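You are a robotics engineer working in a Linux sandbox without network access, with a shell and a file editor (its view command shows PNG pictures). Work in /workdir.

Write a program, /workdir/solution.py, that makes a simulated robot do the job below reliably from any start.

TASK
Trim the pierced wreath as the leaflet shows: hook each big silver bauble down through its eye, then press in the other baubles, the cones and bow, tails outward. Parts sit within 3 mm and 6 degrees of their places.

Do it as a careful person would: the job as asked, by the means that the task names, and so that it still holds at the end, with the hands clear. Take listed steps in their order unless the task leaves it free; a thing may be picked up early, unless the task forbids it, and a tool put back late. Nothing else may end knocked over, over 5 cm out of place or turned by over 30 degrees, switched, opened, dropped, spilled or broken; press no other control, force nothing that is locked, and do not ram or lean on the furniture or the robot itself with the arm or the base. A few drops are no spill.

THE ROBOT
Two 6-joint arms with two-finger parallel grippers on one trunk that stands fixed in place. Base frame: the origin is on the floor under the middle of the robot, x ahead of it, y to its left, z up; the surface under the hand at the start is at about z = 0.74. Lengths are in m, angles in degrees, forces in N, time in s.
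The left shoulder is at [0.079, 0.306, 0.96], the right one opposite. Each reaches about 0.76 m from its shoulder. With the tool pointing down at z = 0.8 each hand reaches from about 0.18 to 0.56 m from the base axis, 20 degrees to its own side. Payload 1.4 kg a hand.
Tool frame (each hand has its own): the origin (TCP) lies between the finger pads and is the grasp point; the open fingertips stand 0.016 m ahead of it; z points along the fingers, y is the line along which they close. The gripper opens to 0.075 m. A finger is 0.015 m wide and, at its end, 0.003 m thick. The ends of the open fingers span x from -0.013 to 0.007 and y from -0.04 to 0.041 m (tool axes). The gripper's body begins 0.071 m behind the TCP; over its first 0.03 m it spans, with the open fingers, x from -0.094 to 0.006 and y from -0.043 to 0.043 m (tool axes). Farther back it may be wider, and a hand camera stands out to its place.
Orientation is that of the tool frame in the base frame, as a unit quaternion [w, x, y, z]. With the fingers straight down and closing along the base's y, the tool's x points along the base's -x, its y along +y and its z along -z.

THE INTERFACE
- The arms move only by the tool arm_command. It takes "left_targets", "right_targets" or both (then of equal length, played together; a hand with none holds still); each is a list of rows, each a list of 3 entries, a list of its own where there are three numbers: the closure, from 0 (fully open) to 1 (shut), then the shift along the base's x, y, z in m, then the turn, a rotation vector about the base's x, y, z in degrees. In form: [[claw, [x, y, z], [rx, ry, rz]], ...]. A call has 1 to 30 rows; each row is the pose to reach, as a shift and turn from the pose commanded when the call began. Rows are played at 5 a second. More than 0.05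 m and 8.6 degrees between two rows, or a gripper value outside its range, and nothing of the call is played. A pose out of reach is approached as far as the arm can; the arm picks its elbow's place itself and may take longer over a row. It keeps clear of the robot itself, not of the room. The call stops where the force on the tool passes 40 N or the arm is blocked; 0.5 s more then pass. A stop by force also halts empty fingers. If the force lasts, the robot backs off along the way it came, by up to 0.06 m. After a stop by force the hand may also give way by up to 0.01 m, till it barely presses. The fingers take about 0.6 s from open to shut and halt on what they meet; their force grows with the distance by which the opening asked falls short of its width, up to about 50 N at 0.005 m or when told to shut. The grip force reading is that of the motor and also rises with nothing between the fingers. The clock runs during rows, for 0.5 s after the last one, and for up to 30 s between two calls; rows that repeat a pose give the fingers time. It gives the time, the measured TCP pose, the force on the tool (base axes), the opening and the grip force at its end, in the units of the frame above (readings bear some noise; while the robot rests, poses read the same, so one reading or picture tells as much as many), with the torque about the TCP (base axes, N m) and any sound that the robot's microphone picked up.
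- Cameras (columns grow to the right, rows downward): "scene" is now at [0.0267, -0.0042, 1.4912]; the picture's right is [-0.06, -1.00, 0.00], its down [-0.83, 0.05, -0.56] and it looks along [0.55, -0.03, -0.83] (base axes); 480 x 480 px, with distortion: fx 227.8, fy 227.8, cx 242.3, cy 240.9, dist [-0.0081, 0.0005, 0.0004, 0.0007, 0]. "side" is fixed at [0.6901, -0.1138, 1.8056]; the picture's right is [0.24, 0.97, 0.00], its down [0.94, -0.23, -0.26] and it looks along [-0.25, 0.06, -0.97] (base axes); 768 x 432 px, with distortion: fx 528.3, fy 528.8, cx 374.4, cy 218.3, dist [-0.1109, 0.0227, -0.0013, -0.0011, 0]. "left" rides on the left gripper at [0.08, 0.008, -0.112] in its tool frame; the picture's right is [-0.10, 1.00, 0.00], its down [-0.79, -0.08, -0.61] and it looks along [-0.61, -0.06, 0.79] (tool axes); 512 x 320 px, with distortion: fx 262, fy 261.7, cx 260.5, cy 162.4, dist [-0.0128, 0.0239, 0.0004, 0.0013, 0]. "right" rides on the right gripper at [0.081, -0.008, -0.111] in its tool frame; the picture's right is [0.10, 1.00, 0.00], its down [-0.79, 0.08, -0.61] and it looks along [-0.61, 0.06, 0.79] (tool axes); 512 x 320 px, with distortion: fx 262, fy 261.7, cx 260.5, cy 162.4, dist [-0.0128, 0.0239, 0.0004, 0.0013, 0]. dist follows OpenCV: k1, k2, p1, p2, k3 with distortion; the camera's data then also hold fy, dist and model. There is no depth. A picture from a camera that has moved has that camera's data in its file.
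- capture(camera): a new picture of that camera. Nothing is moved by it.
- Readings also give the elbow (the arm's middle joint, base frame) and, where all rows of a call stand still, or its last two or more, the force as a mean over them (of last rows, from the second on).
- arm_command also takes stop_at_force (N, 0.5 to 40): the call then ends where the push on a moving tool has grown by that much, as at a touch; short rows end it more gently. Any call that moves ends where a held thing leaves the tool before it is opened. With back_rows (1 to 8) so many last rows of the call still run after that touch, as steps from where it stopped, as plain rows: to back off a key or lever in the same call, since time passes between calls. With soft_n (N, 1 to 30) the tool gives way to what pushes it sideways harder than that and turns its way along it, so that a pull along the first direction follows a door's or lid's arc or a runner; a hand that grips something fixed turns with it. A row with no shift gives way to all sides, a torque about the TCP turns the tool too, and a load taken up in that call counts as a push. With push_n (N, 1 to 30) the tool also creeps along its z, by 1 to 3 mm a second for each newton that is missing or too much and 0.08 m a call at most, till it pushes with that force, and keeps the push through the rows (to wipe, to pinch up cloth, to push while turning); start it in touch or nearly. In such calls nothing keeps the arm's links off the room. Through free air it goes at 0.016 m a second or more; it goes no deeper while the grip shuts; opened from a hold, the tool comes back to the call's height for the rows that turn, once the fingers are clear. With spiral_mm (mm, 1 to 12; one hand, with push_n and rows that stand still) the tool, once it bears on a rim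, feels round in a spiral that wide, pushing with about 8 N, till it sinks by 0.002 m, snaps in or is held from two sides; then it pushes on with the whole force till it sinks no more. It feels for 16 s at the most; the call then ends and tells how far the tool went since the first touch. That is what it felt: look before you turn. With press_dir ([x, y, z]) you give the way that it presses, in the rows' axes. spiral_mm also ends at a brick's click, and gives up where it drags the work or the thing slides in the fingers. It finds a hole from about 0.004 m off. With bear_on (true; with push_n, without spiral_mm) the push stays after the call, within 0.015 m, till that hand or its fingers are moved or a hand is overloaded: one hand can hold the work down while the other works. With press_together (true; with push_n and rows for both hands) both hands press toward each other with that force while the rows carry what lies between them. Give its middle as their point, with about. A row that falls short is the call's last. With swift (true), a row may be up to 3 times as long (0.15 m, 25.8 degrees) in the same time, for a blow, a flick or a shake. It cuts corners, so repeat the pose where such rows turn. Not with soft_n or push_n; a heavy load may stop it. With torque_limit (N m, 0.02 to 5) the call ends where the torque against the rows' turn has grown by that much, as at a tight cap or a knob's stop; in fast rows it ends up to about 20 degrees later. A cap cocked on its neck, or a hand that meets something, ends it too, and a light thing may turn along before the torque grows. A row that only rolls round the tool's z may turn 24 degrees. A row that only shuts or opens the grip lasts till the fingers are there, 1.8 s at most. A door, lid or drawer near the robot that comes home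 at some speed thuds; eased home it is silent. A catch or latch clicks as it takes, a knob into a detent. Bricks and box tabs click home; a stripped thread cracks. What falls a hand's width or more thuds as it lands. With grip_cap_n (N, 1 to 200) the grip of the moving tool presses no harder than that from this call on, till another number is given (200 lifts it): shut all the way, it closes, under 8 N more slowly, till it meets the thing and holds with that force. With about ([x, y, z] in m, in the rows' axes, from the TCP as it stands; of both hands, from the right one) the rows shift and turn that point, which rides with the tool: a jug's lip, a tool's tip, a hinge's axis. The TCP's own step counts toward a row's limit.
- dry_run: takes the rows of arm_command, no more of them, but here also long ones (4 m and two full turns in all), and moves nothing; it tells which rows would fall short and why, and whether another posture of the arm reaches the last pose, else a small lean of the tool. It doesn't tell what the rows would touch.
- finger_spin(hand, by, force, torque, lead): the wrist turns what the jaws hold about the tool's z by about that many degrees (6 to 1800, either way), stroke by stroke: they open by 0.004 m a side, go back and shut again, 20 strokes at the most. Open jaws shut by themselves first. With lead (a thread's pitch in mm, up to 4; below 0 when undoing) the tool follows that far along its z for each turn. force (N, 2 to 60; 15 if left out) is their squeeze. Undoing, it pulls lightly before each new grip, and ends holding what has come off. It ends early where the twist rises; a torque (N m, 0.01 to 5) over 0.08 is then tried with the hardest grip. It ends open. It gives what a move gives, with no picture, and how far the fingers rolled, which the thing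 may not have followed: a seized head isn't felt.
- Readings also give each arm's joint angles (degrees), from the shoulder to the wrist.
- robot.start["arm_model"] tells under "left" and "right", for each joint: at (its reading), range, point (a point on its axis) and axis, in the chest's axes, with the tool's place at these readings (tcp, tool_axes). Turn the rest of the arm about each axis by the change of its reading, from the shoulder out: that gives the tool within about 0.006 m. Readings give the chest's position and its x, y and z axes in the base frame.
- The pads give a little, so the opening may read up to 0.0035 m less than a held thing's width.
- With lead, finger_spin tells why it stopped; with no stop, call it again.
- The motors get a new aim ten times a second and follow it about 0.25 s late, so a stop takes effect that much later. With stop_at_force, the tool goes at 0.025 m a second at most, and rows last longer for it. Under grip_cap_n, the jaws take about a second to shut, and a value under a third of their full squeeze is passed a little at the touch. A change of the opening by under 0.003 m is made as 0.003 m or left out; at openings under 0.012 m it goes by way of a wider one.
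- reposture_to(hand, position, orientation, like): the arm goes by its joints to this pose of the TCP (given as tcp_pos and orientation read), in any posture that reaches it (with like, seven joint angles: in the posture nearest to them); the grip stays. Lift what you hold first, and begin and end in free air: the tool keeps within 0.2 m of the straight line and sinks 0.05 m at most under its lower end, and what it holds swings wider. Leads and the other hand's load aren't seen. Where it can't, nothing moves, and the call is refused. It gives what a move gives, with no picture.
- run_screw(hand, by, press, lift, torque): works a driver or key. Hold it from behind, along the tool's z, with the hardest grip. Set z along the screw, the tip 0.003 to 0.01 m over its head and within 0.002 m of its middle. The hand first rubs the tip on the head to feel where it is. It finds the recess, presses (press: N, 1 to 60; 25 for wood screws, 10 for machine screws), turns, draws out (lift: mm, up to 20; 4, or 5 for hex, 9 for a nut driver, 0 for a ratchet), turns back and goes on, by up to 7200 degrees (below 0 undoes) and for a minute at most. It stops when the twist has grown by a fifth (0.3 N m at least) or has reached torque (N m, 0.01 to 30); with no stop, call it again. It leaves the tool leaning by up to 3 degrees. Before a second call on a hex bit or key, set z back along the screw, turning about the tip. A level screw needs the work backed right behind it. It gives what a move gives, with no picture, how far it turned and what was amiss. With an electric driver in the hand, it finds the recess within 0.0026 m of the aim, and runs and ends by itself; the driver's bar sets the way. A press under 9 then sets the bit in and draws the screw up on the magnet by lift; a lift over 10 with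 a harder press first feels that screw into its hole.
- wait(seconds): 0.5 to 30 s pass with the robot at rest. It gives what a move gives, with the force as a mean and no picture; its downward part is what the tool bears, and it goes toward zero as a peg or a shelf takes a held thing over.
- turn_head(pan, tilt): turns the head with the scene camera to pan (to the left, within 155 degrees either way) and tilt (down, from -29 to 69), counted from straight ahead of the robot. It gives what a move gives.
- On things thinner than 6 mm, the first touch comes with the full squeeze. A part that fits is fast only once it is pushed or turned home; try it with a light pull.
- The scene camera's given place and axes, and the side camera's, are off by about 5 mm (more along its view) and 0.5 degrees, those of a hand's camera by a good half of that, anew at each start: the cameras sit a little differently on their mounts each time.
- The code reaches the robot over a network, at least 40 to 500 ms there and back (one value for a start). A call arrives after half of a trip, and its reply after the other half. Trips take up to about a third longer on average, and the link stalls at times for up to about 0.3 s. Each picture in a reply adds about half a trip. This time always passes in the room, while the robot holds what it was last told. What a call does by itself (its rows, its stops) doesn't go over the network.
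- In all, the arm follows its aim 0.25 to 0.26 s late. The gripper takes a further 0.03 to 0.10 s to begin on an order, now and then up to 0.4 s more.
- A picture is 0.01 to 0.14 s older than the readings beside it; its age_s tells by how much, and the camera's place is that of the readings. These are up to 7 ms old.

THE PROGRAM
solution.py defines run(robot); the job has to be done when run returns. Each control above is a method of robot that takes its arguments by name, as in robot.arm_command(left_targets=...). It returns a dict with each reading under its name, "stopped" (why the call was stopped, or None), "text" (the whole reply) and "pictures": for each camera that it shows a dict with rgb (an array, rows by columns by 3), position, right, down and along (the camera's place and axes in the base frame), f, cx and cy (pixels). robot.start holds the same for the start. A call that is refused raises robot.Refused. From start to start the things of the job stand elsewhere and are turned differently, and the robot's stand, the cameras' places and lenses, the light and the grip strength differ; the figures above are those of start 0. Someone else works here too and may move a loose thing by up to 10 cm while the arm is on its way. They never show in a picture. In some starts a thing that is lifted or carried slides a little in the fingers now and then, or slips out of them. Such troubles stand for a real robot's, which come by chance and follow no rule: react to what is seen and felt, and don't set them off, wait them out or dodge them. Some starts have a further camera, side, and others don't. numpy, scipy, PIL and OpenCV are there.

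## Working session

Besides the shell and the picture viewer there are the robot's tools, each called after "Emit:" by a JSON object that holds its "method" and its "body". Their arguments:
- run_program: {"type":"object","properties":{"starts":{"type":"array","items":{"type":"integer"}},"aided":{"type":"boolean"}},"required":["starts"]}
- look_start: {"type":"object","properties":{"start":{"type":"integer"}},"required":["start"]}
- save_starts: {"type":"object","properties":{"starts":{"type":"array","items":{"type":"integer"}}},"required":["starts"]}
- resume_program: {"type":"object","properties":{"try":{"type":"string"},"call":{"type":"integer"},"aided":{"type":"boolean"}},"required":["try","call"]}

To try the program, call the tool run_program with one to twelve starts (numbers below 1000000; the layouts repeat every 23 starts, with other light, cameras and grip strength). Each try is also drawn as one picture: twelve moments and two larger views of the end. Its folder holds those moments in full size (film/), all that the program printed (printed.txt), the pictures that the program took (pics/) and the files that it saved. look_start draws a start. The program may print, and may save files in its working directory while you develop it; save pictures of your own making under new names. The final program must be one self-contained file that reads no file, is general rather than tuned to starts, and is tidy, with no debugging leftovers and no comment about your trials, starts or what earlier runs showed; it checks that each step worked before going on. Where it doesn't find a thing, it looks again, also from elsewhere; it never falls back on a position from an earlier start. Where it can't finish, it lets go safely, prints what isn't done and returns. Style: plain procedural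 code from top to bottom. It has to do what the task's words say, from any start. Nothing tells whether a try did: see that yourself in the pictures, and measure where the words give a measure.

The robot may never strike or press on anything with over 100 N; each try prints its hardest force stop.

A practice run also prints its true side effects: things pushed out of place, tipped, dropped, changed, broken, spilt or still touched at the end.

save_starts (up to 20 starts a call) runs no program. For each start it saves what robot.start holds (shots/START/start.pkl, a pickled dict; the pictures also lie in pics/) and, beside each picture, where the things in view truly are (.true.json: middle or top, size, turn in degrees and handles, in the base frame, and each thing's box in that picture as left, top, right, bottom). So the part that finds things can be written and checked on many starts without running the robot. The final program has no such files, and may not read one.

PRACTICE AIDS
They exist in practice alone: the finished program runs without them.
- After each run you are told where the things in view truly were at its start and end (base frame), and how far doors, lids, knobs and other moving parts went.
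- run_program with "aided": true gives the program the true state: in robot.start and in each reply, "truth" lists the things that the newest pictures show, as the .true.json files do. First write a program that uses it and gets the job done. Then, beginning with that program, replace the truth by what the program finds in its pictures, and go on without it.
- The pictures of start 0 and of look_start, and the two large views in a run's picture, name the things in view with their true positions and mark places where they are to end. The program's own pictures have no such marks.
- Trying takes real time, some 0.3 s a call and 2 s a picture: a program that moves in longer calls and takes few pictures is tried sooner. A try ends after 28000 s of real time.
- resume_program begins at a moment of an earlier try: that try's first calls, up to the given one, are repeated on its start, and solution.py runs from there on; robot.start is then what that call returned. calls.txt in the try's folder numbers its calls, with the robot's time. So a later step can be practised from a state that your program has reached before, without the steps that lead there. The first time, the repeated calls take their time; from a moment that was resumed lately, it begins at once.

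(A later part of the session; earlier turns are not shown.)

View /workdir/v/a.png

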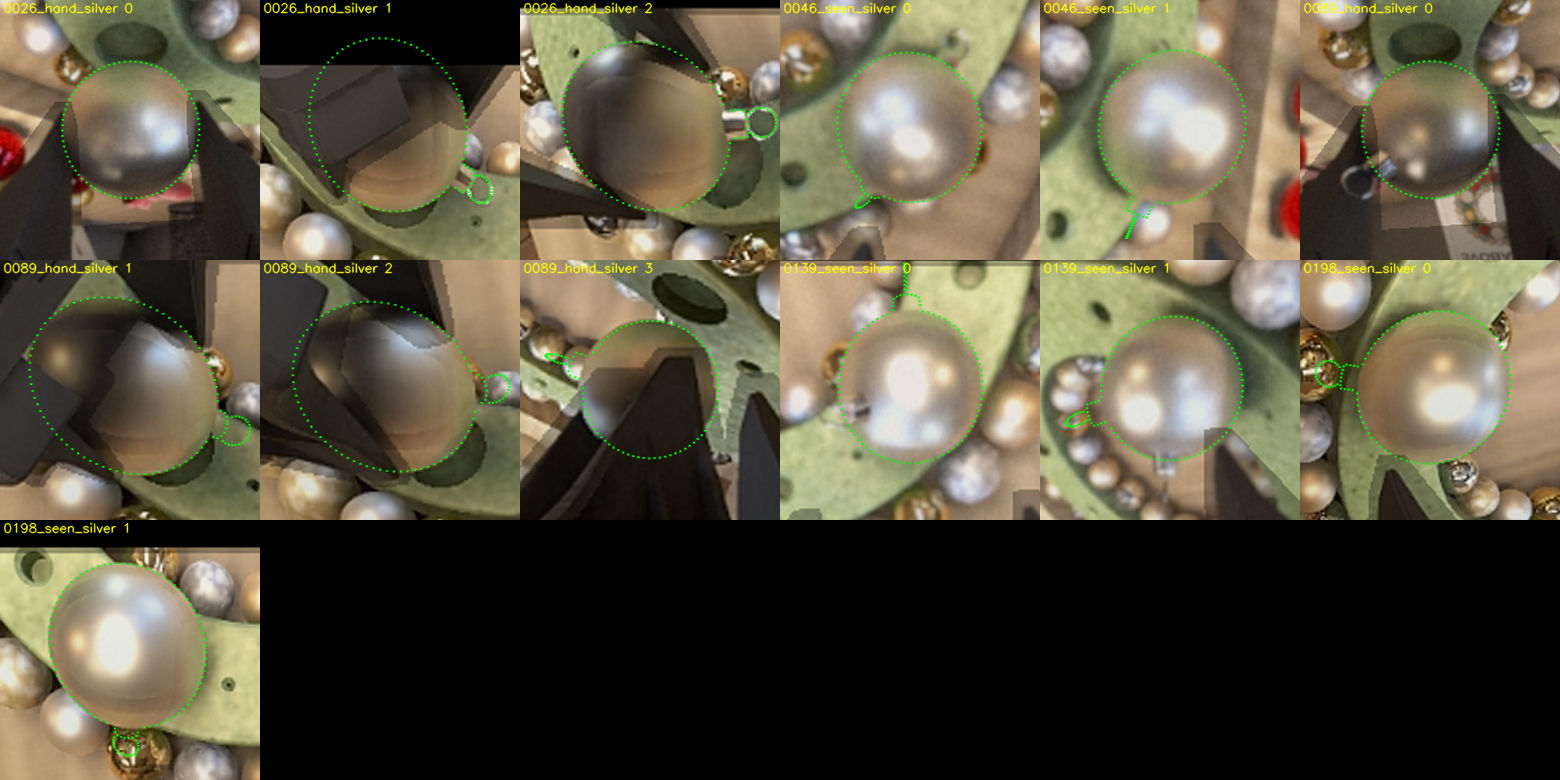

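```bash
cd /workdir && for s in 2 5 7; do echo == $s; python3 lg.py 043_start$s 0 9999 | grep -v "^Not done\|VERDICT" | grep "^S\|examine\|^[a-z]\|plan\| off\|wreath" | cut -c1-150 | head -75; done
```

```text
== 2
S 0 n 2 t 8
 examine silver [332.3 235.9 789.8] z [0 0 1] [126 23 40] [143 25 41] T329,244,786/-149/114
 off [-30.2 398.3 -1.6 0 0.1 140] False False
 plan cost 2.2 edges 2641 legs [(L,57,25,1.1),(put,0,25,1.1)]
S 0 n 40 t 80
 examine silver [362.4 -162.7 791.3] z [0.99 0 -0.14] [119 5 25] [153 15 25] T372,-163,788/71/115
 off [-0.1 -0.3 -0.1 111 42.4 96.5] True False
 plan cost 3.3 edges 8494 legs [(L,57,10,1.1),(R,57,pass,1.2),(put,0,9,1.0)]
S 0 n 77 t 152
 plan cost 1.1 edges 1185 legs [(put,0,10,1.0)]
 plan cost 1 edges 1307 legs [(put,0,17,1.0)]
 plan cost 1 edges 1293 legs [(put,0,8,1.0)]
 plan cost 1 edges 1241 legs [(put,0,14,1.0)]
 plan cost 1.1 edges 1203 legs [(put,0,25,1.1)]
the silver part keeps turning in the fingers
S 0 n 131 t 247
 plan cost 1.1 edges 1231 legs [(put,0,25,1.1)]
 plan cost 1.1 edges 1212 legs [(put,0,24,1.1)]
S 0 n 157 t 289
 examine silver [362.3 -162.2 791.6] z [0.73 -0.67 -0.14] [135 6 26] [152 13 33] T357,-158,798/-15/49
 off [-0.2 0.1 0.2 -4.2 106.1 -64.7] True False
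 plan cost 3.3 edges 9829 legs [(L,57,18,1.0),(R,57,pass,1.2),(put,0,15,1.1)]
S 0 n 193 t 363
 plan cost 1 edges 1282 legs [(put,0,16,1.0)]
 plan cost 1 edges 1240 legs [(put,0,10,1.0)]
 plan cost 1.2 edges 1279 legs [(put,0,20,1.2)]
 plan cost 1 edges 1248 legs [(put,0,6,1.0)]
 plan cost 3.1 edges 115156 legs [(put,0,26,1.1),(R,57,2,1.0),(put,0,2,1.0)]
the silver part keeps turning in the fingers
S 0 n 231 t 444
 plan cost 3.1 edges 114729 legs [(put,0,26,1.1),(R,57,6,1.0),(put,0,6,1.0)]
S 0 n 254 t 487
 examine silver [362.7 -162.5 791.5] z [-0.51 0.7 -0.5] [119 14 36] [149 30 43] T372,-163,789/-25/110
 off [0.2 -0.2 0.1 62.4 -133.6 -83.2] True False
 plan cost 3.3 edges 10665 legs [(R,57,11,1.0),(L,57,pass,1.2),(put,0,26,1.1)]
S 0 n 284 t 546
 plan cost 1.1 edges 1280 legs [(put,0,26,1.1)]
 plan cost 3 edges 112634 legs [(put,0,13,1.0),(R,57,3,1.0),(put,0,3,1.0)]
S 0 n 316 t 607
 examine silver [362.3 34.4 792] z [0.16 -0.98 0.14] [112 9 26] [131 23 37] T367,28,787/-162/120
 off [-0.2 196.7 0.6 80.7 -26 44.7] False False
 plan cost 3.3 edges 11733 legs [(L,57,25,1.1),(R,57,pass,1.2),(put,0,15,1.1)]
the right arm cannot go straight on
S 0 n 340 t 650
 plan cost 2.3 edges 1293 legs [(R,57,pass,1.2),(put,0,26,1.1)]
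the right arm cannot go straight on
S 0 n 352 t 676
 plan cost 2.8 edges 1331 legs [(R,57,pass,1.8),(put,0,16,1.1)]
the right arm stopped: row 1 (row 1: the arm would meet the robots body; short by 0.004 m and 0 degrees)
S 1 n 380 t 732
 examine silver [219.8 233.9 788.9] z [0.72 -0.63 0.27] [60 0 23] [155 1 23] T263,352,766/-127/105
 examine silver [229.6 233.8 768.8] z [-0.08 0.92 0.38] [77 15 28] [226 26 33] T263,352,766/-127/105
the silver part is not where it was
S 1 n 393 t 758
 examine silver [407.1 237.3 789.5] z [0.01 -0.01 1] [140 8 25] [155 9 30] T404,245,786/-149/114
 off [44.4 202.7 -1.9 1.1 -0 103] False False
 plan cost 2 edges 2507 legs [(L,57,4,1.0),(put,0,3,1.0)]
S 1 n 441 t 846
 examine silver [362.4 34.3 791.7] z [-0.04 0.01 1] [133 9 34] [145 14 38] T371,38,789/106/112
 off [-0.3 -0.3 0.3 -0.3 -2.5 -2.5] True False
 plan cost 2 edges 3398 legs [(L,57,3,1.0),(put,0,6,1.0)]
S 1 n 464 t 889
 examine silver [361.6 33.9 791.5] z [-0.09 -0.01 1] [136 15 41] [150 23 42] T371,37,789/110/109
 off [-1 -0.6 0.1 0.3 -5.2 0.6] True False
 plan cost 2 edges 3445 legs [(L,57,6,1.0),(put,0,11,1.0)]
S 1 n 483 t 926
 examine silver [361.8 33.9 792.2] z [0.02 0.01 1] [137 7 22] [155 13 32] T370,38,788/110/114
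 off [-0.8 -0.6 0.8 -0.4 1.2 0.4] True False
S 2 n 488 t 933
 examine silver [481.8 235.6 792.2] z [-0.01 0.01 1] [116 13 23] [150 14 25] T479,246,786/-149/114
 off [-45.2 314.4 0.7 -0.7 -0.5 28.4] False False
 plan cost 2.2 edges 2233 legs [(L,57,35,1.1),(put,0,34,1.1)]
   ~wreath 417,-63,756/-90/0>417,-63,758/-90/1 n513
   ~wreath 417,-63,758/-90/1>417,-63,756/-90/0 n515
S 2 n 518 t 988
== 5
S 0 n 4 t 8
 examine silver [425.2 251.4 790.2] z [0 -0.01 1] [122 19 32] [150 19 39] T421,260,786/-149/114
 off [14.1 414 -1.2 0.6 -0.9 139.7] False False
 plan cost 2.2 edges 2242 legs [(L,57,30,1.1),(put,0,29,1.1)]
S 0 n 41 t 78
 examine silver [411.3 -162.7 791.6] z [-0.07 -1 0.02] [138 13 34] [148 25 42] T421,-164,788/72/117
 off [0.1 -0.1 0.2 82.9 -35.8 30.9] True False
 plan cost 3.4 edges 9305 legs [(R,57,15,1.1),(L,57,pass,1.2),(put,0,32,1.1)]
S 0 n 77 t 161
 plan cost 1.1 edges 1224 legs [(put,0,32,1.1)]
 plan cost 3 edges 97749 legs [(put,0,11,1.0),(R,57,7,1.0),(put,0,7,1.0)]
 plan cost 3.1 edges 98896 legs [(put,0,20,1.0),(R,57,4,1.0),(put,0,4,1.0)]
S 0 n 116 t 239
 examine silver [411.6 34.5 791.9] z [0.97 0.2 0.17] [120 15 24] [150 25 38] T422,32,789/-141/108
 off [0.5 197.1 0.5 52.6 71.5 78.1] False False
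 plan cost 3.3 edges 10026 legs [(L,57,22,1.1),(R,57,pass,1.2),(put,0,7,1.0)]
the silver part has moved in the fingers
S 0 n 139 t 295
 plan cost 2.6 edges 1282 legs [(R,57,pass,1.4),(put,0,20,1.2)]
S 0 n 155 t 331
 plan cost 1.3 edges 1205 legs [(put,0,20,1.3)]
 plan cost 1.7 edges 1264 legs [(put,0,26,1.7)]
 plan cost 1.6 edges 1250 legs [(put,0,23,1.6)]
 plan cost 2.8 edges 1239 legs [(put,0,31,2.8)]
 plan cost 1.5 edges 1215 legs [(put,0,23,1.5)]
the silver part keeps turning in the fingers
S 0 n 195 t 438
 plan cost 1.6 edges 1240 legs [(put,0,23,1.5)]
 plan cost 3 edges 1236 legs [(put,0,31,3.0)]
 plan cost 0 edges 95854 legs
 no plan at start 5 at goal 461
the right arm does not reach
S 0 n 213 t 468
 plan cost 0 edges 95455 legs
 no plan at start 2 at goal 453
 plan cost 7.1 edges 96115 legs [(L,57,pass,1.6),(R,57,pass,1.8),(put,0,40,1.7),(R,57,8,1.0),(put,0,8,1.0)]
S 0 n 227 t 498
 plan cost 0 edges 98564 legs
 no plan at start 0 at goal 486
 plan cost 5.2 edges 98175 legs [(R,57,pass,1.4),(put,0,29,1.8),(R,57,6,1.0),(put,0,6,1.0)]
no free way for the right arm
S 0 n 234 t 527
 plan cost 0 edges 95440 legs
 no plan at start 0 at goal 464
 plan cost 0 edges 95573 legs
 no plan at start 0 at goal 480
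S 0 n 243 t 547
 examine silver [544 11.7 790.9] z [-0.16 0.48 -0.86] [78 8 16] [155 13 20] T530,31,794/25/118
 examine silver [532.8 21.4 791.8] z [-0.01 0.01 1] [107 17 29] [220 30 51] T530,31,794/25/118
 examine silver [533.1 21.4 797.9] z [0.06 0.1 0.99] [265 37 66] [293 45 79] T530,31,794/25/118
 off [122 184 6.5 1.7 8.9 138.8] False False
 plan cost 2.4 edges 2081 legs [(L,57,40,1.2),(put,0,46,1.2)]
S 0 n 279 t 620
 examine silver [410.9 -162.4 791.9] z [-0.01 -0.05 1] [139 19 32] [144 22 39] T421,-163,788/-111/115
 off [-0.2 0.1 0.5 2.8 -0.3 -0.4] True False
S 1 n 284 t 630
 examine silver [349 251.7 790.1] z [0.01 -0.01 1] [116 13 28] [145 15 36] T346,260,786/-149/114
 off [-62.6 217.3 -1.3 0.8 -0.1 101.9] False False
 plan cost 2 edges 2741 legs [(L,57,7,1.0),(put,0,8,1.0)]
 plan cost 1 edges 1543 legs [(put,0,14,1.0)]
 plan cost 1 edges 1559 legs [(put,0,8,1.0)]
   ~wreath 467,-63,756/-90/0>466,-62,757/-90/1 n326
S 1 n 332 t 721
 examine silver [411.7 34.4 791.7] z [0.03 0.02 1] [125 14 38] [142 14 38] T421,39,788/108/116
 off [0.1 0 0.3 -1 1.6 -0.1] True False
S 2 n 341 t 734
 examine silver [500.1 250.8 789.6] z [0.04 -0 1] [138 24 15] [150 29 18] T496,260,786/-149/114
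 examine silver [499.5 251.2 790.5] z [0.04 -0.03 1] [160 25 18] [226 28 34] T496,260,786/-149/114
 examine silver [499.3 251.6 791.2] z [0.02 -0.02 1] [216 38 39] [300 45 57] T496,260,786/-149/114
 off [-76.5 330.8 -0.2 1.2 0.9 28.8] False False
 plan cost 2.4 edges 1991 legs [(L,57,46,1.2),(put,0,47,1.2)]
S 2 n 382 t 819
 examine silver [575.2 -79.2 792] z [0.01 -0 1] [141 17 35] [149 20 40] T577,-68,788/-177/114
 off [-0.6 0.1 0.6 0.2 0.8 1.5] True False
S 3 n 390 t 834
== 7
S 0 n 4 t 8
 examine silver [427 276.6 788.8] z [0.02 -0.01 1] [112 19 39] [152 25 42] T423,283,786/-151/114
 off [13.9 437.2 -2.6 1.6 -0.5 138] False False
 plan cost 2.2 edges 2228 legs [(L,57,34,1.1),(put,0,33,1.1)]
S 0 n 41 t 76
 examine silver [412.9 -160.5 791.9] z [0.68 0.54 -0.5] [116 13 28] [145 18 35] T421,-163,788/71/116
 off [-0.2 0.1 0.5 29.5 127.3 59.1] True False
 plan cost 3.4 edges 7145 legs [(R,57,9,1.0),(L,57,pass,1.2),(put,0,31,1.1)]
S 0 n 87 t 165
 plan cost 1.1 edges 1227 legs [(put,0,31,1.1)]
 plan cost 1.1 edges 1252 legs [(put,0,39,1.2)]
 plan cost 1.1 edges 1188 legs [(put,0,34,1.1)]
 plan cost 3.1 edges 97040 legs [(put,0,31,1.1),(R,57,10,1.0),(put,0,10,1.0)]
 plan cost 1.2 edges 1221 legs [(put,0,42,1.2)]
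the silver part keeps turning in the fingers
S 0 n 134 t 247
 plan cost 1.2 edges 1196 legs [(put,0,42,1.2)]
 plan cost 3.2 edges 97613 legs [(put,0,37,1.2),(R,57,3,1.0),(put,0,3,1.0)]
 plan cost 0 edges 93541 legs
 no plan at start 1 at goal 445
 plan cost 1.2 edges 1235 legs [(put,0,47,1.2)]
S 0 n 188 t 345
 examine silver [412.4 -160.4 791.5] z [0.02 0.02 1] [120 9 16] [141 19 35] T408,-162,800/62/32
 examine silver [412.6 -160.4 791.6] z [-0.75 0.66 0.02] [177 10 22] [219 21 34] T408,-162,800/62/32
 off [-0.6 0.2 0.2 53.2 -95.5 -105.5] True False
 plan cost 3.1 edges 2136 legs [(R,57,58,1.4),(put,0,31,1.6)]
no free way for the left arm
 plan cost 3.5 edges 102482 legs [(put,0,42,1.5),(R,57,3,1.0),(put,0,3,1.0)]
no free way for the left arm
 plan cost 3.3 edges 99835 legs [(put,0,26,1.3),(R,57,10,1.0),(put,0,10,1.0)]
 plan cost 2.7 edges 1305 legs [(put,0,27,2.7)]
 plan cost 4.8 edges 104178 legs [(put,0,37,2.8),(R,57,7,1.0),(put,0,7,1.0)]
the silver part keeps turning in the fingers
S 0 n 244 t 489
 plan cost 4.8 edges 106250 legs [(put,0,37,2.8),(R,57,5,1.0),(put,0,5,1.0)]
 plan cost 0 edges 104696 legs
 no plan at start 0 at goal 479
 plan cost 0 edges 102891 legs
 no plan at start 0 at goal 478
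 plan cost 0 edges 102338 legs
 no plan at start 1 at goal 489
the right arm does not reach
S 0 n 270 t 548
 plan cost 0 edges 103195 legs
 no plan at start 2 at goal 454
 plan cost 0 edges 102457 legs
 no plan at start 1 at goal 470
S 0 n 280 t 575
 examine silver [343.5 127.2 768.1] z [0.91 0.11 0.4] [142 0 4] [151 0 4] T343,121,776/117/37
 examine silver [343.6 127.4 768.1] z [0.5 0.83 0.23] [207 0 12] [232 0 14] T343,121,776/117/37
 examine silver [343.6 127.4 768.1] z [0.53 0.83 0.19] [273 0 17] [312 0 20] T343,121,776/117/37
 examine silver [343.6 127.4 768.3] z [0.53 0.82 0.19] [273 0 15] [320 0 19] T343,121,776/117/37
 off [-69.6 288 -22.9 -84.7 -22.9 -79] False False
 plan cost 3.3 edges 7223 legs [(L,57,19,1.1),(R,57,pass,1.2),(put,0,11,1.0)]
S 0 n 319 t 670
 plan cost 1 edges 1233 legs [(put,0,11,1.0)]
S 0 n 350 t 733
 examine silver [412.9 -160.4 791.6] z [-0.72 0.7 -0.05] [128 8 28] [150 20 37] T421,-163,788/-92/116
 off [-0.3 0.2 0.2 55.3 -101.5 -105.5] True False
 plan cost 3.4 edges 7630 legs [(R,57,10,1.0),(L,57,pass,1.2),(put,0,46,1.2)]
the left arm cannot go straight on
S 0 n 375 t 782
 plan cost 2.8 edges 1241 legs [(L,57,pass,1.2),(put,0,24,1.6)]
S 0 n 394 t 822
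 plan cost 1.3 edges 1260 legs [(put,0,24,1.3)]
 plan cost 1.6 edges 1280 legs [(put,0,62,1.6)]
the wreath is not where it was
 wreath again [0.9 0.9] [467.1 -63.5] [466.5 -62.1]
S 1 n 430 t 903
 examine silver [375.3 130.6 767.6] z [0.56 0.82 -0.13] [137 26 21] [149 28 23] T367,131,766/-52/105
 off [-39.3 95.2 -22.9 -4 109.1 77.1] False False
 plan cost 3.3 edges 11626 legs [(R,57,13,1.0),(L,57,pass,1.2),(put,0,20,1.0)]
S 1 n 461 t 966
 plan cost 1.1 edges 1364 legs [(put,0,20,1.1)]
 plan cost 1.1 edges 1320 legs [(put,0,26,1.1)]
```

```bash
cd /workdir && python3 lg.py 043_start4 150 9999 | grep -v "^Not done\|VERDICT\|sunk\|bears\|above\|before the grip" | cut -c1-170 | head -170
```

```text
S 2 n 152 t 300
 examine silver [526.4 27.3 793.1] z [-0.01 0.01 1] [114 13 25] [153 15 28] T527,31,788/-176/113
 off [-1.1 -0.2 1.7 -0.5 -0.9 -1.9] True False
S 3 n 162 t 317
 examine hook [354.4 248 742.7] z [1 0.05 -0.04] [55 33 15] [84 34 15] T342,244,744/90/90
 off [-45.2 326.4 -40.5 -4.2 89.9 0] False False
 plan cost 5.7 edges 142021 legs [(L,19,0,1.0),(put,0,0,1.0),(L,19,3,1.0),(R,8,pass,1.5),(put,0,1,1.2)]
 at grip [-3.6 0.3 1.1 0.4 0.4 -0.3] n=179 gap 28.5
 closed on 19.4 n=180 gap 18.2
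   ~hook 342,244,744/90/90>276,201,749/172/89 n186
   ~hook 276,201,749/172/89>272,201,745/172/89 n187
 left at [-0.1 -0.5 0.2 0.2 0.6 -0.3]
S 3 n 195 t 392
 examine hook [272.3 219.2 743.9] z [0.16 0.99 0.01] [79 31 17] [92 36 18] T272,201,744/170/90
 off [-135.8 290.1 -40.5 -88.8 14.8 0] False False
 plan cost 3.8 edges 57082 legs [(L,19,4,1.0),(R,8,pass,1.5),(put,0,3,1.3)]
 at grip [1.6 -0.3 0.1 -0.1 -0.3 0.2] n=209 gap 28.1
   ~hook 272,201,745/172/89>264,215,744/0/78 n210
 closed on 19.4 n=210 gap 0
   ~hook 264,215,744/0/78>264,216,744/-12/90 n212
the hook part was not gripped as planned
S 3 n 215 t 430
 examine hook [265.6 233.2 743.4] z [0.22 0.98 -0.02] [95 33 15] [104 36 16] T264,216,744/-12/90
 off [-124.8 300.6 -40.5 -87.9 19.5 0] False False
 plan cost 3.8 edges 53450 legs [(L,19,6,1.0),(R,8,pass,1.3),(put,0,7,1.5)]
 at grip [-0.1 -1 0.2 -0 0 0] n=227 gap 28.1
   ~hook 264,216,744/-12/90>264,219,745/-12/88 n228
 closed on 19.4 n=228 gap 17.9
   ~hook 264,219,745/-12/88>455,176,830/-112/59 n231
 to pass [1.1 0.5 0.8 0.1 -0.7 1.5] [41 0 0] [41 0 1] [0.8 -0.2 0.1] T212,228,744/61/90
 at grip [-0.1 0 0.4 -0.3 -0 -0.1] n=239 gap 17.1
 closed on 7.9 n=240 gap 6.8
S 3 n 245 t 494
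 plan cost 1.5 edges 50815 legs [(put,0,8,1.5)]
   ~hook 455,176,830/-112/59>402,-70,807/-96/1 n247
 in hand [2.6 0.1 -0.3 -0.2 1.2 0.3] [6 29 7] [17 30 7] [18 18] doubt [0.5 1] T212,228,744/61/90
 eye [-0.4 -1 -0.1] [125 6 20] [141 7 32]
   ~hook 402,-70,807/-96/1>409,-67,797/-96/0 n252
   ~hook 409,-67,797/-96/0>406,-69,788/-96/1 n255
   ~hook 406,-69,788/-96/1>407,-69,777/-96/2 n256
   ~hook 407,-69,777/-96/2>407,-69,775/-96/2 n258
 press 8 n=258 gap 6.8
   ~hook 407,-69,775/-96/2>407,-69,769/-96/2 n259
 press 14 n=259 gap 6.8 [snap]
 left at [0.8 0.5 -0.9 -1.2 1.7 0]
S 4 n 265 t 535
 examine hook [223.8 222.3 743.5] z [0.88 -0.48 -0.01] [68 33 15] [90 33 15] T212,228,744/61/90
 off [-169.5 78.5 -40.5 43.2 78.9 0] False False
 plan cost 6 edges 98305 legs [(L,19,13,1.3),(put,0,13,1.4),(R,19,3,1.0),(L,8,pass,1.4),(put,0,5,1.0)]
 at grip [0.9 0.6 1.1 0.1 -0.2 -0] n=279 gap 28.9 [snap]
 closed on 19.4 n=280 gap 18.2 [snap]
   ~hook 212,228,744/61/90>246,-78,749/7/89 n286
   ~hook 246,-78,749/7/89>245,-76,745/6/90 n287
 left at [1.1 -1.1 0.2 0.2 0.1 0.5]
   ~hook 245,-76,745/6/90>248,-78,744/3/90 n290
S 4 n 293 t 592
 examine hook [248.4 -92 744.7] z [0.07 -1 0.01] [85 31 17] [98 32 18] T248,-78,744/3/90
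 off [-140.2 -243.2 -40.5 89.8 6 -0] False False
 plan cost 3.4 edges 46312 legs [(R,19,7,1.0),(L,8,pass,1.3),(put,0,2,1.0)]
 at grip [-0.2 0.7 1.2 0.4 0.1 0.2] n=315 gap 28.9
   ~hook 248,-78,744/3/90>248,-78,744/8/86 n316
 closed on 19.4 n=316 gap 18.2
   ~hook 248,-78,744/8/86>465,-36,836/-117/42 n318
 to pass [0.8 0.6 -2.8 0.8 8.5 -0.1] [41 0 0] [48 0 0] [0.9 0 0.2 -0.6 -0 -0] T406,-70,769/-95/0
   ~hook 465,-36,836/-117/42>467,-36,837/-117/42 n327
 at grip [0.2 -0.5 1.1 -0.1 0.2 -0.2] n=329 gap 18.2
   ~hook 467,-36,837/-117/42>466,-35,836/-117/39 n330
 closed on 7.9 n=330 gap 7.2
S 4 n 335 t 677
 plan cost 1 edges 41534 legs [(put,0,1,1.0)]
   ~hook 466,-35,836/-117/39>408,151,805/-96/1 n339
 in hand [0.2 -0.1 0.3 0.8 -2.2 -0.5] [5 31 6] [11 35 7] [18 19] doubt [0.5 0.8] T406,-70,769/-95/0
 eye [-0.8 -0.1 -0.5] [84 6 26] [102 13 35]
   ~hook 408,151,805/-96/1>408,151,796/-96/0 n349
   ~hook 408,151,796/-96/0>406,152,790/-96/1 n352
   ~hook 406,152,790/-96/1>406,152,776/-96/1 n355
   ~hook 406,152,776/-96/1>406,152,769/-97/1 n357
 press 8 n=357 gap 6.8 [snap]
 left at [-0 -0.2 -0.5 0 -0.4 -0.1]
S 5 n 363 t 730
 examine hook [230.9 339.9 744.6] z [0.39 -0.92 -0.01] [74 31 13] [99 32 18] T229,351,744/22/90
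 off [-286.6 278.3 -40.5 82.8 35.3 0] False False
 plan cost 8.2 edges 90865 legs [(L,19,7,2.2),(put,0,7,1.4),(R,19,8,1.1),(L,8,pass,1.4),(put,0,30,2.1)]
 at grip [4 0.6 0.6 0.5 -1 -0.1] n=387 gap 28.1 [snap]
   ~hook 229,351,744/22/90>228,344,752/25/101 n388
 closed on 19.4 n=388 gap 6.1 [snap]
   ~hook 228,344,752/25/101>234,347,744/-162/90 n391
the hook part was not gripped as planned
S 5 n 393 t 792
 examine hook [235.5 336 744] z [0.31 -0.95 -0.02] [70 31 16] [98 31 18] T234,347,744/-162/90
 off [-298.9 268.1 -40.5 85.7 27.6 0] False False
 plan cost 8.3 edges 96127 legs [(L,19,3,2.3),(put,0,3,1.0),(R,19,17,1.3),(L,8,pass,1.6),(put,0,28,2.1)]
 at grip [5.8 -1.2 0.6 -0.5 -1.5 -0.1] n=416 gap 28.1 [snap]
   ~hook 234,347,744/-162/90>239,343,747/-153/88 n417
 closed on 19.4 n=417 gap 0 [snap]
   ~hook 239,343,747/-153/88>241,345,744/-130/90 n419
the hook part was not gripped as planned
S 5 n 422 t 851
 examine hook [249.4 338.2 743.1] z [0.72 -0.7 -0.02] [53 34 11] [85 35 13] T242,346,744/-134/90
 off [-282.7 266.6 -40.5 62.8 64.5 0] False False
 plan cost 0 edges 67604 legs
 no plan at start 0 at goal 23329
 plan cost 0 edges 64376 legs
 no plan at start 0 at goal 23565
there is no better spot for the hook part
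S 5 n 429 t 868
 examine hook [248.7 339 742.9] z [0.72 -0.69 -0.01] [28 32 6] [50 36 12] T242,346,744/-134/90
 examine hook [249.2 338.5 743.8] z [0.72 -0.69 0] [50 49 10] [79 53 19] T242,346,744/-134/90
 off [-282.8 266.9 -40.5 62 65.2 0] False False
 plan cost 0 edges 70594 legs
 no plan at start 0 at goal 23318
 plan cost 0 edges 67519 legs
 no plan at start 0 at goal 23598
there is no better spot for the hook part
S 5 n 439 t 889
 examine hook [249.4 338.6 744] z [0.73 -0.69 0] [48 30 17] [95 30 18] T242,346,744/-134/90
 examine hook [249.6 338.4 743.8] z [0.73 -0.69 -0] [53 44 18] [104 48 20] T242,346,744/-134/90
 examine hook [249.8 338.7 744.1] z [0.73 -0.68 -0] [75 54 27] [146 58 29] T242,346,744/-134/90
 off [-282.2 267 -40.5 61.6 65.6 0] False False
 plan cost 0 edges 59714 legs
 no plan at start 0 at goal 23694
 plan cost 0 edges 66371 legs
 no plan at start 0 at goal 23549
there is no better spot for the hook part
S 5 n 449 t 913
 examine hook [249.3 338.5 744] z [0.72 -0.69 -0] [55 26 9] [68 30 14] T242,346,744/-134/90
 off [-282.8 266.9 -40.5 62.2 65 0] False False
 plan cost 0 edges 65917 legs
 no plan at start 0 at goal 23992
 plan cost 0 edges 65550 legs
 no plan at start 0 at goal 24481
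there is no way to bring the hook part to its place
S 5 n 454 t 926
 examine hook [249.9 338.6 745.2] z [0.72 -0.69 -0.01] [47 34 13] [69 34 14] T242,346,744/-134/90
 off [-282.1 267 -40.5 62.4 64.9 0] False False
 plan cost 0 edges 66925 legs
 no plan at start 0 at goal 23960
 plan cost 0 edges 65138 legs
 no plan at start 0 at goal 23442
there is no way to bring the hook part to its place
S 5 n 459 t 942
 examine hook [249.6 338.8 744.5] z [0.72 -0.69 -0.01] [49 29 16] [84 29 18] T242,346,744/-134/90
 off [-282.5 267.1 -40.5 62 65.2 0] False False
 plan cost 0 edges 62551 legs
 no plan at start 0 at goal 23201
 plan cost 0 edges 65210 legs
 no plan at start 0 at goal 23277
there is no way to bring the hook part to its place
S 5 n 464 t 956
 examine hook [249.2 338.6 743.2] z [0.72 -0.69 -0] [53 30 9] [95 30 10] T242,346,744/-134/90
 examine hook [249.2 338.7 743.3] z [0.72 -0.69 -0] [78 45 18] [128 48 19] T242,346,744/-134/90
 off [-282.9 267.1 -40.5 62.2 65 0] False False
 plan cost 0 edges 65928 legs
 no plan at start 0 at goal 23847
 plan cost 0 edges 63756 legs
 no plan at start 0 at goal 22921
there is no way to bring the hook part to its place
S 5 n 471 t 977
 examine hook [249.1 338.4 743.8] z [0.73 -0.68 0.02] [28 33 14] [62 34 16] T242,346,744/-134/90
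 examine hook [249.6 338.4 744.6] z [0.72 -0.7 0.01] [53 45 21] [103 52 25] T242,346,744/-134/90
 examine hook [249.5 338.2 744.6] z [0.72 -0.7 0] [55 64 30] [144 70 34] T242,346,744/-134/90
 examine hook [249.7 338.1 744.2] z [0.72 -0.7 0] [53 68 31] [147 70 34] T242,346,744/-134/90
 off [-282.4 266.5 -40.5 62.6 64.7 0] False False
 plan cost 0 edges 63796 legs
 no plan at start 0 at goal 23705
 plan cost 0 edges 66375 legs
 no plan at start 0 at goal 23063
there is no way to bring the hook part to its place
S 5 n 485 t 1010
 examine hook [250.1 338.4 744.5] z [0.72 -0.69 -0.01] [41 32 15] [64 32 16] T242,346,744/-134/90
```

```bash
cd /workdir && cat src/g_hands.py; python3 lg.py 043_start9 150 9999 | grep -v "^Not done\|VERDICT\|before the grip" | cut -c1-170 | sed -n '/^S 3/,$p' | head -150
```

```text
# ---------------------------------------------------------------- fine moves

# Joints stick and then slip, the elbow by several millimetres, so near the work it is kept still.
JOINT_SETS = np.array(list(itertools.product((False, True), repeat=6)))[1:]
SLIP = np.array([0.06, 0.15, 0.4, 0.14, 0.17, 0.12])
SHOULDER, ELBOW = np.eye(6)[1], np.eye(6)[2]
PINCH = np.array([0, 0, 0.01])


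def way_up(T):
    """Straight up from a pose, or slanting forward where the trunk hangs over it."""
    return unit(UP + np.multiply.outer(between(T[..., 0, 3], 0.23, 0.19), [0.7, 0, 0]))


def way_out(T):
    """The steepest direction in which the open fingers at the tool pose T can leave what lies between them."""
    return unit(way_up(T) - T[..., :3, 1] * (T[..., :3, 1] * way_up(T)).sum(-1, keepdims=True))


def creep(arm, waypoints):
    """Pass through close joint waypoints. Moving joints are led by their friction, which is learnt on the spot;
    the aims of the others are put in the middle of it, so that they do not slip."""
    goal = waypoints[-1]
    moving = np.abs(goal - arm.q) > 0.03 * DEG
    way = (np.sign(goal - arm.q) * moving).astype(int)
    goal, joints = goal + 0.8 * (way - arm.lean) * moving * UNLOADED * BACKLASH, np.arange(6)
    lead = friction_lag(arm, goal, way * [1.1, 1.15, 1, 1, 0.9, 0.9]) + arm.leads[way, joints]
    aims = [arm.aim]
    for q in [*waypoints[:-1], goal]:
        aims += ramp(arm, aims[-1], np.where(moving, q, arm.q) + lead, 0.4)
    play(arm, aims[1:] + aims[-1:] * 3)
    arm.way = way
    arm.leads[way, joints] += np.clip(0.8 * (goal - arm.q), -0.3 * DEG, 0.5 * DEG) * moving


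def miss_at(arm, goal, point):
    """The step from the tool to the pose goal, taken at a point that is given in the tool frame."""
    return difference(goal @ pose(point), tool_of(arm) @ pose(point))


def leverage(arm, q, point):
    """How a point of the tool moves and turns with each joint."""
    return jacobian(arm, q, carry(true_tool(arm, q), point[None])[0])


def steer(arm, goal, point, across=0.6 * MM, along=2 * MM):
    """Bring a point of the tool finely to a pose, moving only the joints that are worth it.
    It may miss by so much across and along the arc on which the shoulder moves it."""
    arc = unit(leverage(arm, arm.q, point)[:3, 1])
    weights = np.eye(6) * 2 / DEG
    weights[:3, :3] = 2 * (np.eye(3) / across + np.outer(arc, arc) * (1 / along - 1 / across))
    for _ in range(10):
        miss = weights @ miss_at(arm, goal, point)
        if norm(miss[:3]) < 2 and norm(miss[3:]) < 3.5:
            return True
        A = weights @ leverage(arm, arm.q, point) * DEG
        parts = A * JOINT_SETS[:, None, :]
        steps = np.linalg.solve(np.swapaxes(parts, 1, 2) @ parts + 2 * np.eye(6), (miss @ parts)[..., None])[..., 0]
        costs = ((steps @ A.T - miss) ** 2).sum(1) + 2 * (steps ** 2).sum(1) + JOINT_SETS @ (SLIP ** 2 * (A ** 2).sum(0))
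        creep(arm, [arm.q + steps[costs.argmin()] * DEG])
    return False


def elbow_still(arm, q, goal, point):
    """Joint angles near q, with the same elbow, that put a point of the tool where the pose goal has it."""
    weights = np.repeat([1 / (0.3 * MM), 1 / DEG], 3)
    for _ in range(4):
        miss = difference(goal @ pose(point), true_tool(arm, q, arm.lean) @ pose(point)) * weights
        q = q + np.linalg.lstsq(leverage(arm, q, point) * weights[:, None] * (1 - ELBOW), miss, rcond=None)[0]
    return q, norm(miss)


def glide(arm, goal, point=PINCH, step=0.005):
    """Move a point of the tool on a straight line to a pose nearby, with the elbow still if that will do."""
    start = tool_of(arm) @ pose(point)
    change = difference(goal @ pose(point), start)
    count = int(max(norm(change[:3]) / step, norm(change[3:]) * 0.1 / step)) + 1
    poses = nudged(start, np.linspace(0, 1, count + 1)[:, None] * change) @ pose(-point)
    if elbow_still(arm, arm.q, goal, point)[1] < 1.6:
        line = np.array([elbow_still(arm, arm.q, T, point)[0] for T in poses])
    else:
        line = joints_for(arm, poses, arm.lean)
    if joint_room(line).min() < -DEG:
        raise Trouble(f"the {arm.name} arm cannot go straight on")
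    creep(arm, line[1:] - line[0] + arm.q)


def short_of(arm, goal, point, shift):
    """The pose, off the pose goal by a shift, from which the tool gets there with the elbow still."""
    q, turned = elbow_still(arm, joints_for(arm, goal, arm.lean), shifted(goal, shift), point)
    return true_tool(arm, q, arm.lean) if turned < 4 and joint_room(q) > 0 else shifted(goal, shift)


def on_arc(arm, goal, point, rise):
    """The pose, higher than the pose goal by rise, from which the shoulder alone lowers the tool there."""
    q = joints_for(arm, goal, arm.lean)
    return true_tool(arm, q + SHOULDER * rise / leverage(arm, q, point)[2, 1], arm.lean)


def sink(arm, goal, point):
    """Lower the tool by the shoulder alone, gently, to the height of the pose goal; gives how far it stays above."""
    for _ in range(3):
        above = -miss_at(arm, goal, point)[2]
        if above > 0.4 * MM:
            creep(arm, [arm.q - SHOULDER * above / leverage(arm, arm.q, point)[2, 1]])
    return -miss_at(arm, goal, point)[2]


def bear(arm, force, point):
    """Press with a force at a point of the tool, by aiming as far beyond as the soft joints need."""
    give = leverage(arm, arm.q, point)[:3].T @ force / STIFFNESS
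    arm.way, arm.leads = np.zeros(6), np.minimum(np.abs(arm.leads), 0.3 * DEG) * np.sign(arm.leads)
    aim = np.clip(arm.q + give + friction_lag(arm, arm.q, np.clip(give / DEG, -1, 1)), *LIMITS)
    aims = ramp(arm, arm.aim, aim, 0.3)
    play(arm, aims + aims[-1:] * 3)


def relax(arm):
    """Take all force off the tool."""
    bear(arm, np.zeros(3), np.zeros(3))
S 3 n 258 t 514
 examine hook [249.5 268.3 744.3] z [-0.99 -0.12 0.01] [70 32 12] [92 34 12] T268,269,744/-84/90
 off [-146.2 282.5 -40.5 11.2 -89.3 -0] False False
 plan cost 4.3 edges 59100 legs [(L,19,9,1.1),(R,8,pass,2.0),(put,0,5,1.3)]
 at grip [-0.2 -0.2 0.5 0.2 0.2 0.3] n=271 gap 28.5
   ~hook 268,269,744/-84/90>267,270,745/-84/90 n272
 closed on 19.4 n=272 gap 18.2
   ~hook 267,270,745/-84/90>331,196,880/13/70 n274
 to pass [0.9 -0.6 -2.2 -0.1 8.9 -0.2] [33 0 0] [40 0 0] [-1 0.1 0] T332,196,881/14/70
   ~hook 331,196,880/13/70>332,196,882/14/70 n281
 at grip [0 -0.1 0.5 0.2 -0.1 0.1] n=283 gap 16.5
   ~hook 332,196,882/14/70>333,196,881/20/63 n284
 closed on 7.9 n=284 gap 7
   ~hook 333,196,881/20/63>332,195,879/21/62 n286
S 3 n 289 t 581
 plan cost 1.3 edges 54580 legs [(put,0,5,1.3)]
   ~hook 332,195,879/21/62>407,-18,809/-96/1 n291
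 in hand [0.3 -0 0.1 0.7 -1 -0.5] [0 33 7] [2 33 7] [18 22] doubt [0.4 1] T433,311,744/92/90
 eye [0.2 -1 1.7] [95 11 26] [114 23 38]
   ~hook 407,-18,809/-96/1>409,-17,794/-96/1 n297
 above [-0.1 -0.1 0.8 0.1 -0.1 0.1] n=298 gap 6.9
   ~hook 409,-17,794/-96/1>407,-19,786/-96/1 n301
 sunk [0.2 0.2 4.5 0.3 -0.3 0.1] stays -1.5 n=301 gap 6.9
   ~hook 407,-19,786/-96/1>407,-19,778/-96/1 n302
 bears 2 [-0.5 -0.1 -8.4 0.4 -0.4 0.1] n=303 gap 6.9
   ~hook 407,-19,778/-96/1>407,-19,769/-96/1 n304
 press 8 n=304 gap 6.9 [snap]
 left at [0.2 -0.1 0 -0.5 0.5 -0.2]
S 4 n 310 t 623
 examine hook [415.6 310.7 744] z [-1 -0.07 0.04] [70 23 17] [97 36 18] T433,311,744/92/90
 off [18.3 121.7 -40.5 6.2 -89.8 -0] False False
 plan cost 6.8 edges 116906 legs [(L,19,6,2.3),(put,0,6,1.0),(R,19,4,1.1),(L,8,pass,1.3),(put,0,18,1.0)]
 at grip [-0.5 2.5 0.3 0.7 -0.1 0.2] n=334 gap 28.2 [snap]
   ~hook 433,311,744/92/90>431,309,744/94/88 n335
 closed on 19.4 n=335 gap 17.8 [snap]
   ~hook 431,309,744/94/88>289,-73,748/38/88 n339
 above [-0.1 0.4 -0.2 -0.4 -0.4 0.4] n=340 gap 17.8
   ~hook 289,-73,748/38/88>287,-70,744/38/87 n342
 sunk [0.3 -0.1 0.8 -0.5 -0.5 0.4] stays -0.8 n=342 gap 17.8
 bears [0.4 -0 0.5 -0.5 -0.5 0.4] n=343 gap 17.8
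 left at [-0.2 0.2 -0 0.5 0.5 -0.4]
   ~hook 287,-70,744/38/87>288,-70,744/35/90 n345
S 4 n 348 t 696
 examine hook [275.4 -59.4 743.8] z [-0.59 0.81 -0.03] [46 26 10] [92 34 12] T288,-70,744/35/90
 examine hook [275.8 -58.7 744.5] z [-0.57 0.82 -0.01] [79 43 18] [136 52 21] T288,-70,744/35/90
 off [-113.6 -251.5 -40.5 -73.7 -51.6 -0] False False
 plan cost 3.4 edges 43600 legs [(R,19,6,1.1),(L,8,pass,1.4),(put,0,10,1.0)]
 at grip [0.6 1.2 1.3 0 0 -0.1] n=366 gap 29
   ~hook 288,-70,744/35/90>286,-70,744/40/86 n367
 closed on 19.4 n=367 gap 17.8
   ~hook 286,-70,744/40/86>396,-128,862/67/61 n371
 to pass [-0 0.5 -0.6 -0 0 -0.1] [40 1 1] [43 1 1] [0.9 0.1 0.1] T407,-19,769/-97/0
 at grip [-0.4 -0.4 0.3 -0.2 0.2 -0.4] n=376 gap 17.8
   ~hook 396,-128,862/67/61>396,-128,862/63/65 n377
 closed on 7.9 n=377 gap 7
S 4 n 382 t 768
 plan cost 1 edges 39003 legs [(put,0,10,1.0)]
   ~hook 396,-128,862/63/65>408,201,809/-96/2 n384
 in hand [-1 -0 -0.1 0.2 -2.1 0.3] [0 31 6] [7 35 7] [18 19] doubt [0.5 1] T407,-19,769/-97/0
 eye [2.3 -3.8 2.1] [88 8 13] [112 10 23]
   ~hook 408,201,809/-96/2>448,264,744/-52/90 n391
the silver baubles eye is not over the hole
S 5 n 394 t 798
 examine hook [459.3 275.2 742.7] z [0.79 0.61 0] [58 25 14] [79 26 14] T448,264,744/-52/90
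 off [-59.6 157.5 -40.5 -54.9 71.3 -0] False False
 plan cost 0 edges 84480 legs
 no plan at start 0 at goal 28089
 plan cost 0 edges 107050 legs
 no plan at start 0 at goal 28231
 stroke left merit 6.9 square 0.9 cost 0 tilt 9 [54.2 9.6 0] [-19.5 -3.2 -2.9] 337
   ~hook 448,264,744/-52/90>451,263,744/-47/90 n406
 at grip [0.2 -1.8 0.5 -0.7 0 -0] n=407 gap 0
   ~hook 451,263,744/-47/90>507,279,744/25/89 n410
 raked n=410 gap 0
S 5 n 413 t 836
 examine hook [499.8 295.4 743] z [-0.37 0.93 -0.09] [68 34 18] [103 36 18] T508,280,744/25/90
 off [-16.2 188.2 -40.5 -83.7 -33.2 -0] False False
 plan cost 6.8 edges 100049 legs [(L,19,2,1.0),(R,8,pass,1.9),(put,0,51,3.9)]
 at grip [0.2 0.6 0.6 0 -1.2 -0.2] n=429 gap 28
 closed on 19.4 n=430 gap 18.1
   ~hook 507,279,744/25/89>423,113,847/177/80 n433
 to pass [1 -0.4 0.2 -0.7 0.2 0.5] [47 0 0] [55 0 0] [-0.6 -0 0.2 0.5 0.9 0] T632,469,744/173/90
   ~hook 423,113,847/177/80>422,112,848/177/81 n439
 at grip [0.3 0.3 0.8 0.1 0.3 -0.1] n=440 gap 17.8
 closed on 7.9 n=441 gap 6.7
   ~hook 422,112,848/177/81>424,112,848/177/82 n446
S 5 n 446 t 906
 plan cost 3.9 edges 28543 legs [(put,0,51,3.9)]
   ~hook 424,112,848/177/82>515,112,810/55/1 n448
 in hand [-0.3 -0.1 -0.8 -0.5 0.2 -0.9] [5 29 10] [6 31 12] [16 23] doubt [0.4 0.6] T515,112,810/54/1
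 eye [-0.6 0.3 0.8] [100 26 37] [109 32 44]
   ~hook 515,112,810/55/1>519,110,795/54/0 n455
 above [-0.2 0.2 -0.7 0.8 -0 -0.5] n=455 gap 6.7
   ~hook 519,110,795/54/0>518,110,786/54/1 n458
 sunk [-0.2 0.3 3.8 0.9 -0.1 -0.5] stays -0.8 n=458 gap 6.7
   ~hook 518,110,786/54/1>519,111,778/53/1 n460
 bears 2 [-2.4 0.3 -9.2 1.2 0.6 0] n=460 gap 6.7
   ~hook 519,111,778/53/1>518,110,769/53/1 n461
 press 8 n=461 gap 6.7 [snap]
 left at [0.5 0.4 0.3 -1 -0.3 0.1]
S 1 n 467 t 950
 examine silver [361.4 186.2 791.1] z [-0.02 0.04 1] [124 16 31] [147 20 38] T372,189,788/109/113
 off [0.2 0.4 -0.3 -2.1 -1.3 0.8] True False
S 4 n 474 t 965
 examine hook [630.5 488.6 745.4] z [0.11 0.99 0.01] [60 33 10] [92 34 14] T632,469,744/173/90
 off [224.9 291.5 -40.5 -89.5 9.7 -0] False False
 plan cost 0 edges 73418 legs
 no plan at start 0 at goal 37145
 plan cost 0 edges 70154 legs
 no plan at start 0 at goal 39103
 stroke left merit 6.7 square 1 cost 0.1 tilt 26 [-75.2 -27.4 0] [16.2 6.2 -1.8] 408
 at grip [0.1 -0.2 -0.3 -0.3 0 -0.1] n=493 gap 0 [snap]
   ~hook 632,469,744/173/90>565,441,744/-164/90 n496
 raked n=496 gap 0 [snap]
S 4 n 499 t 1019
 examine hook [557 456.9 744.6] z [-0.3 0.95 0.01] [72 33 7] [95 34 14] T565,441,744/-163/90
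 off [151.7 256.2 -40.5 -85.8 -27.3 -0] False False
 plan cost 6.3 edges 131195 legs [(L,19,5,1.9),(put,0,5,1.0),(R,19,1,1.0),(L,8,pass,1.3),(put,0,8,1.0)]
   ~hook 565,441,744/-164/90>561,444,744/-159/90 n510
 at grip [1.2 0.3 -0.2 0.1 -0.2 0.1] n=514 gap 28 [snap]
   ~hook 561,444,744/-159/90>562,447,744/-157/87 n515
 closed on 19.4 n=515 gap 17.8 [snap]
   ~hook 562,447,744/-157/87>268,-68,748/2/87 n527
 above [0 0.2 0.4 -0.2 -0.2 -1.1] n=530 gap 17.8
   ~hook 268,-68,748/2/87>268,-66,744/3/88 n531
 sunk [0.1 0.4 0.2 -0.2 -0.2 -1.1] stays -0.2 n=531 gap 17.8
 bears [0.1 0.4 -0.1 -0.2 -0.2 -1.1] n=532 gap 17.8
 left at [0.6 -0.6 -0 0.2 0.2 1.1]
S 4 n 537 t 1096
```

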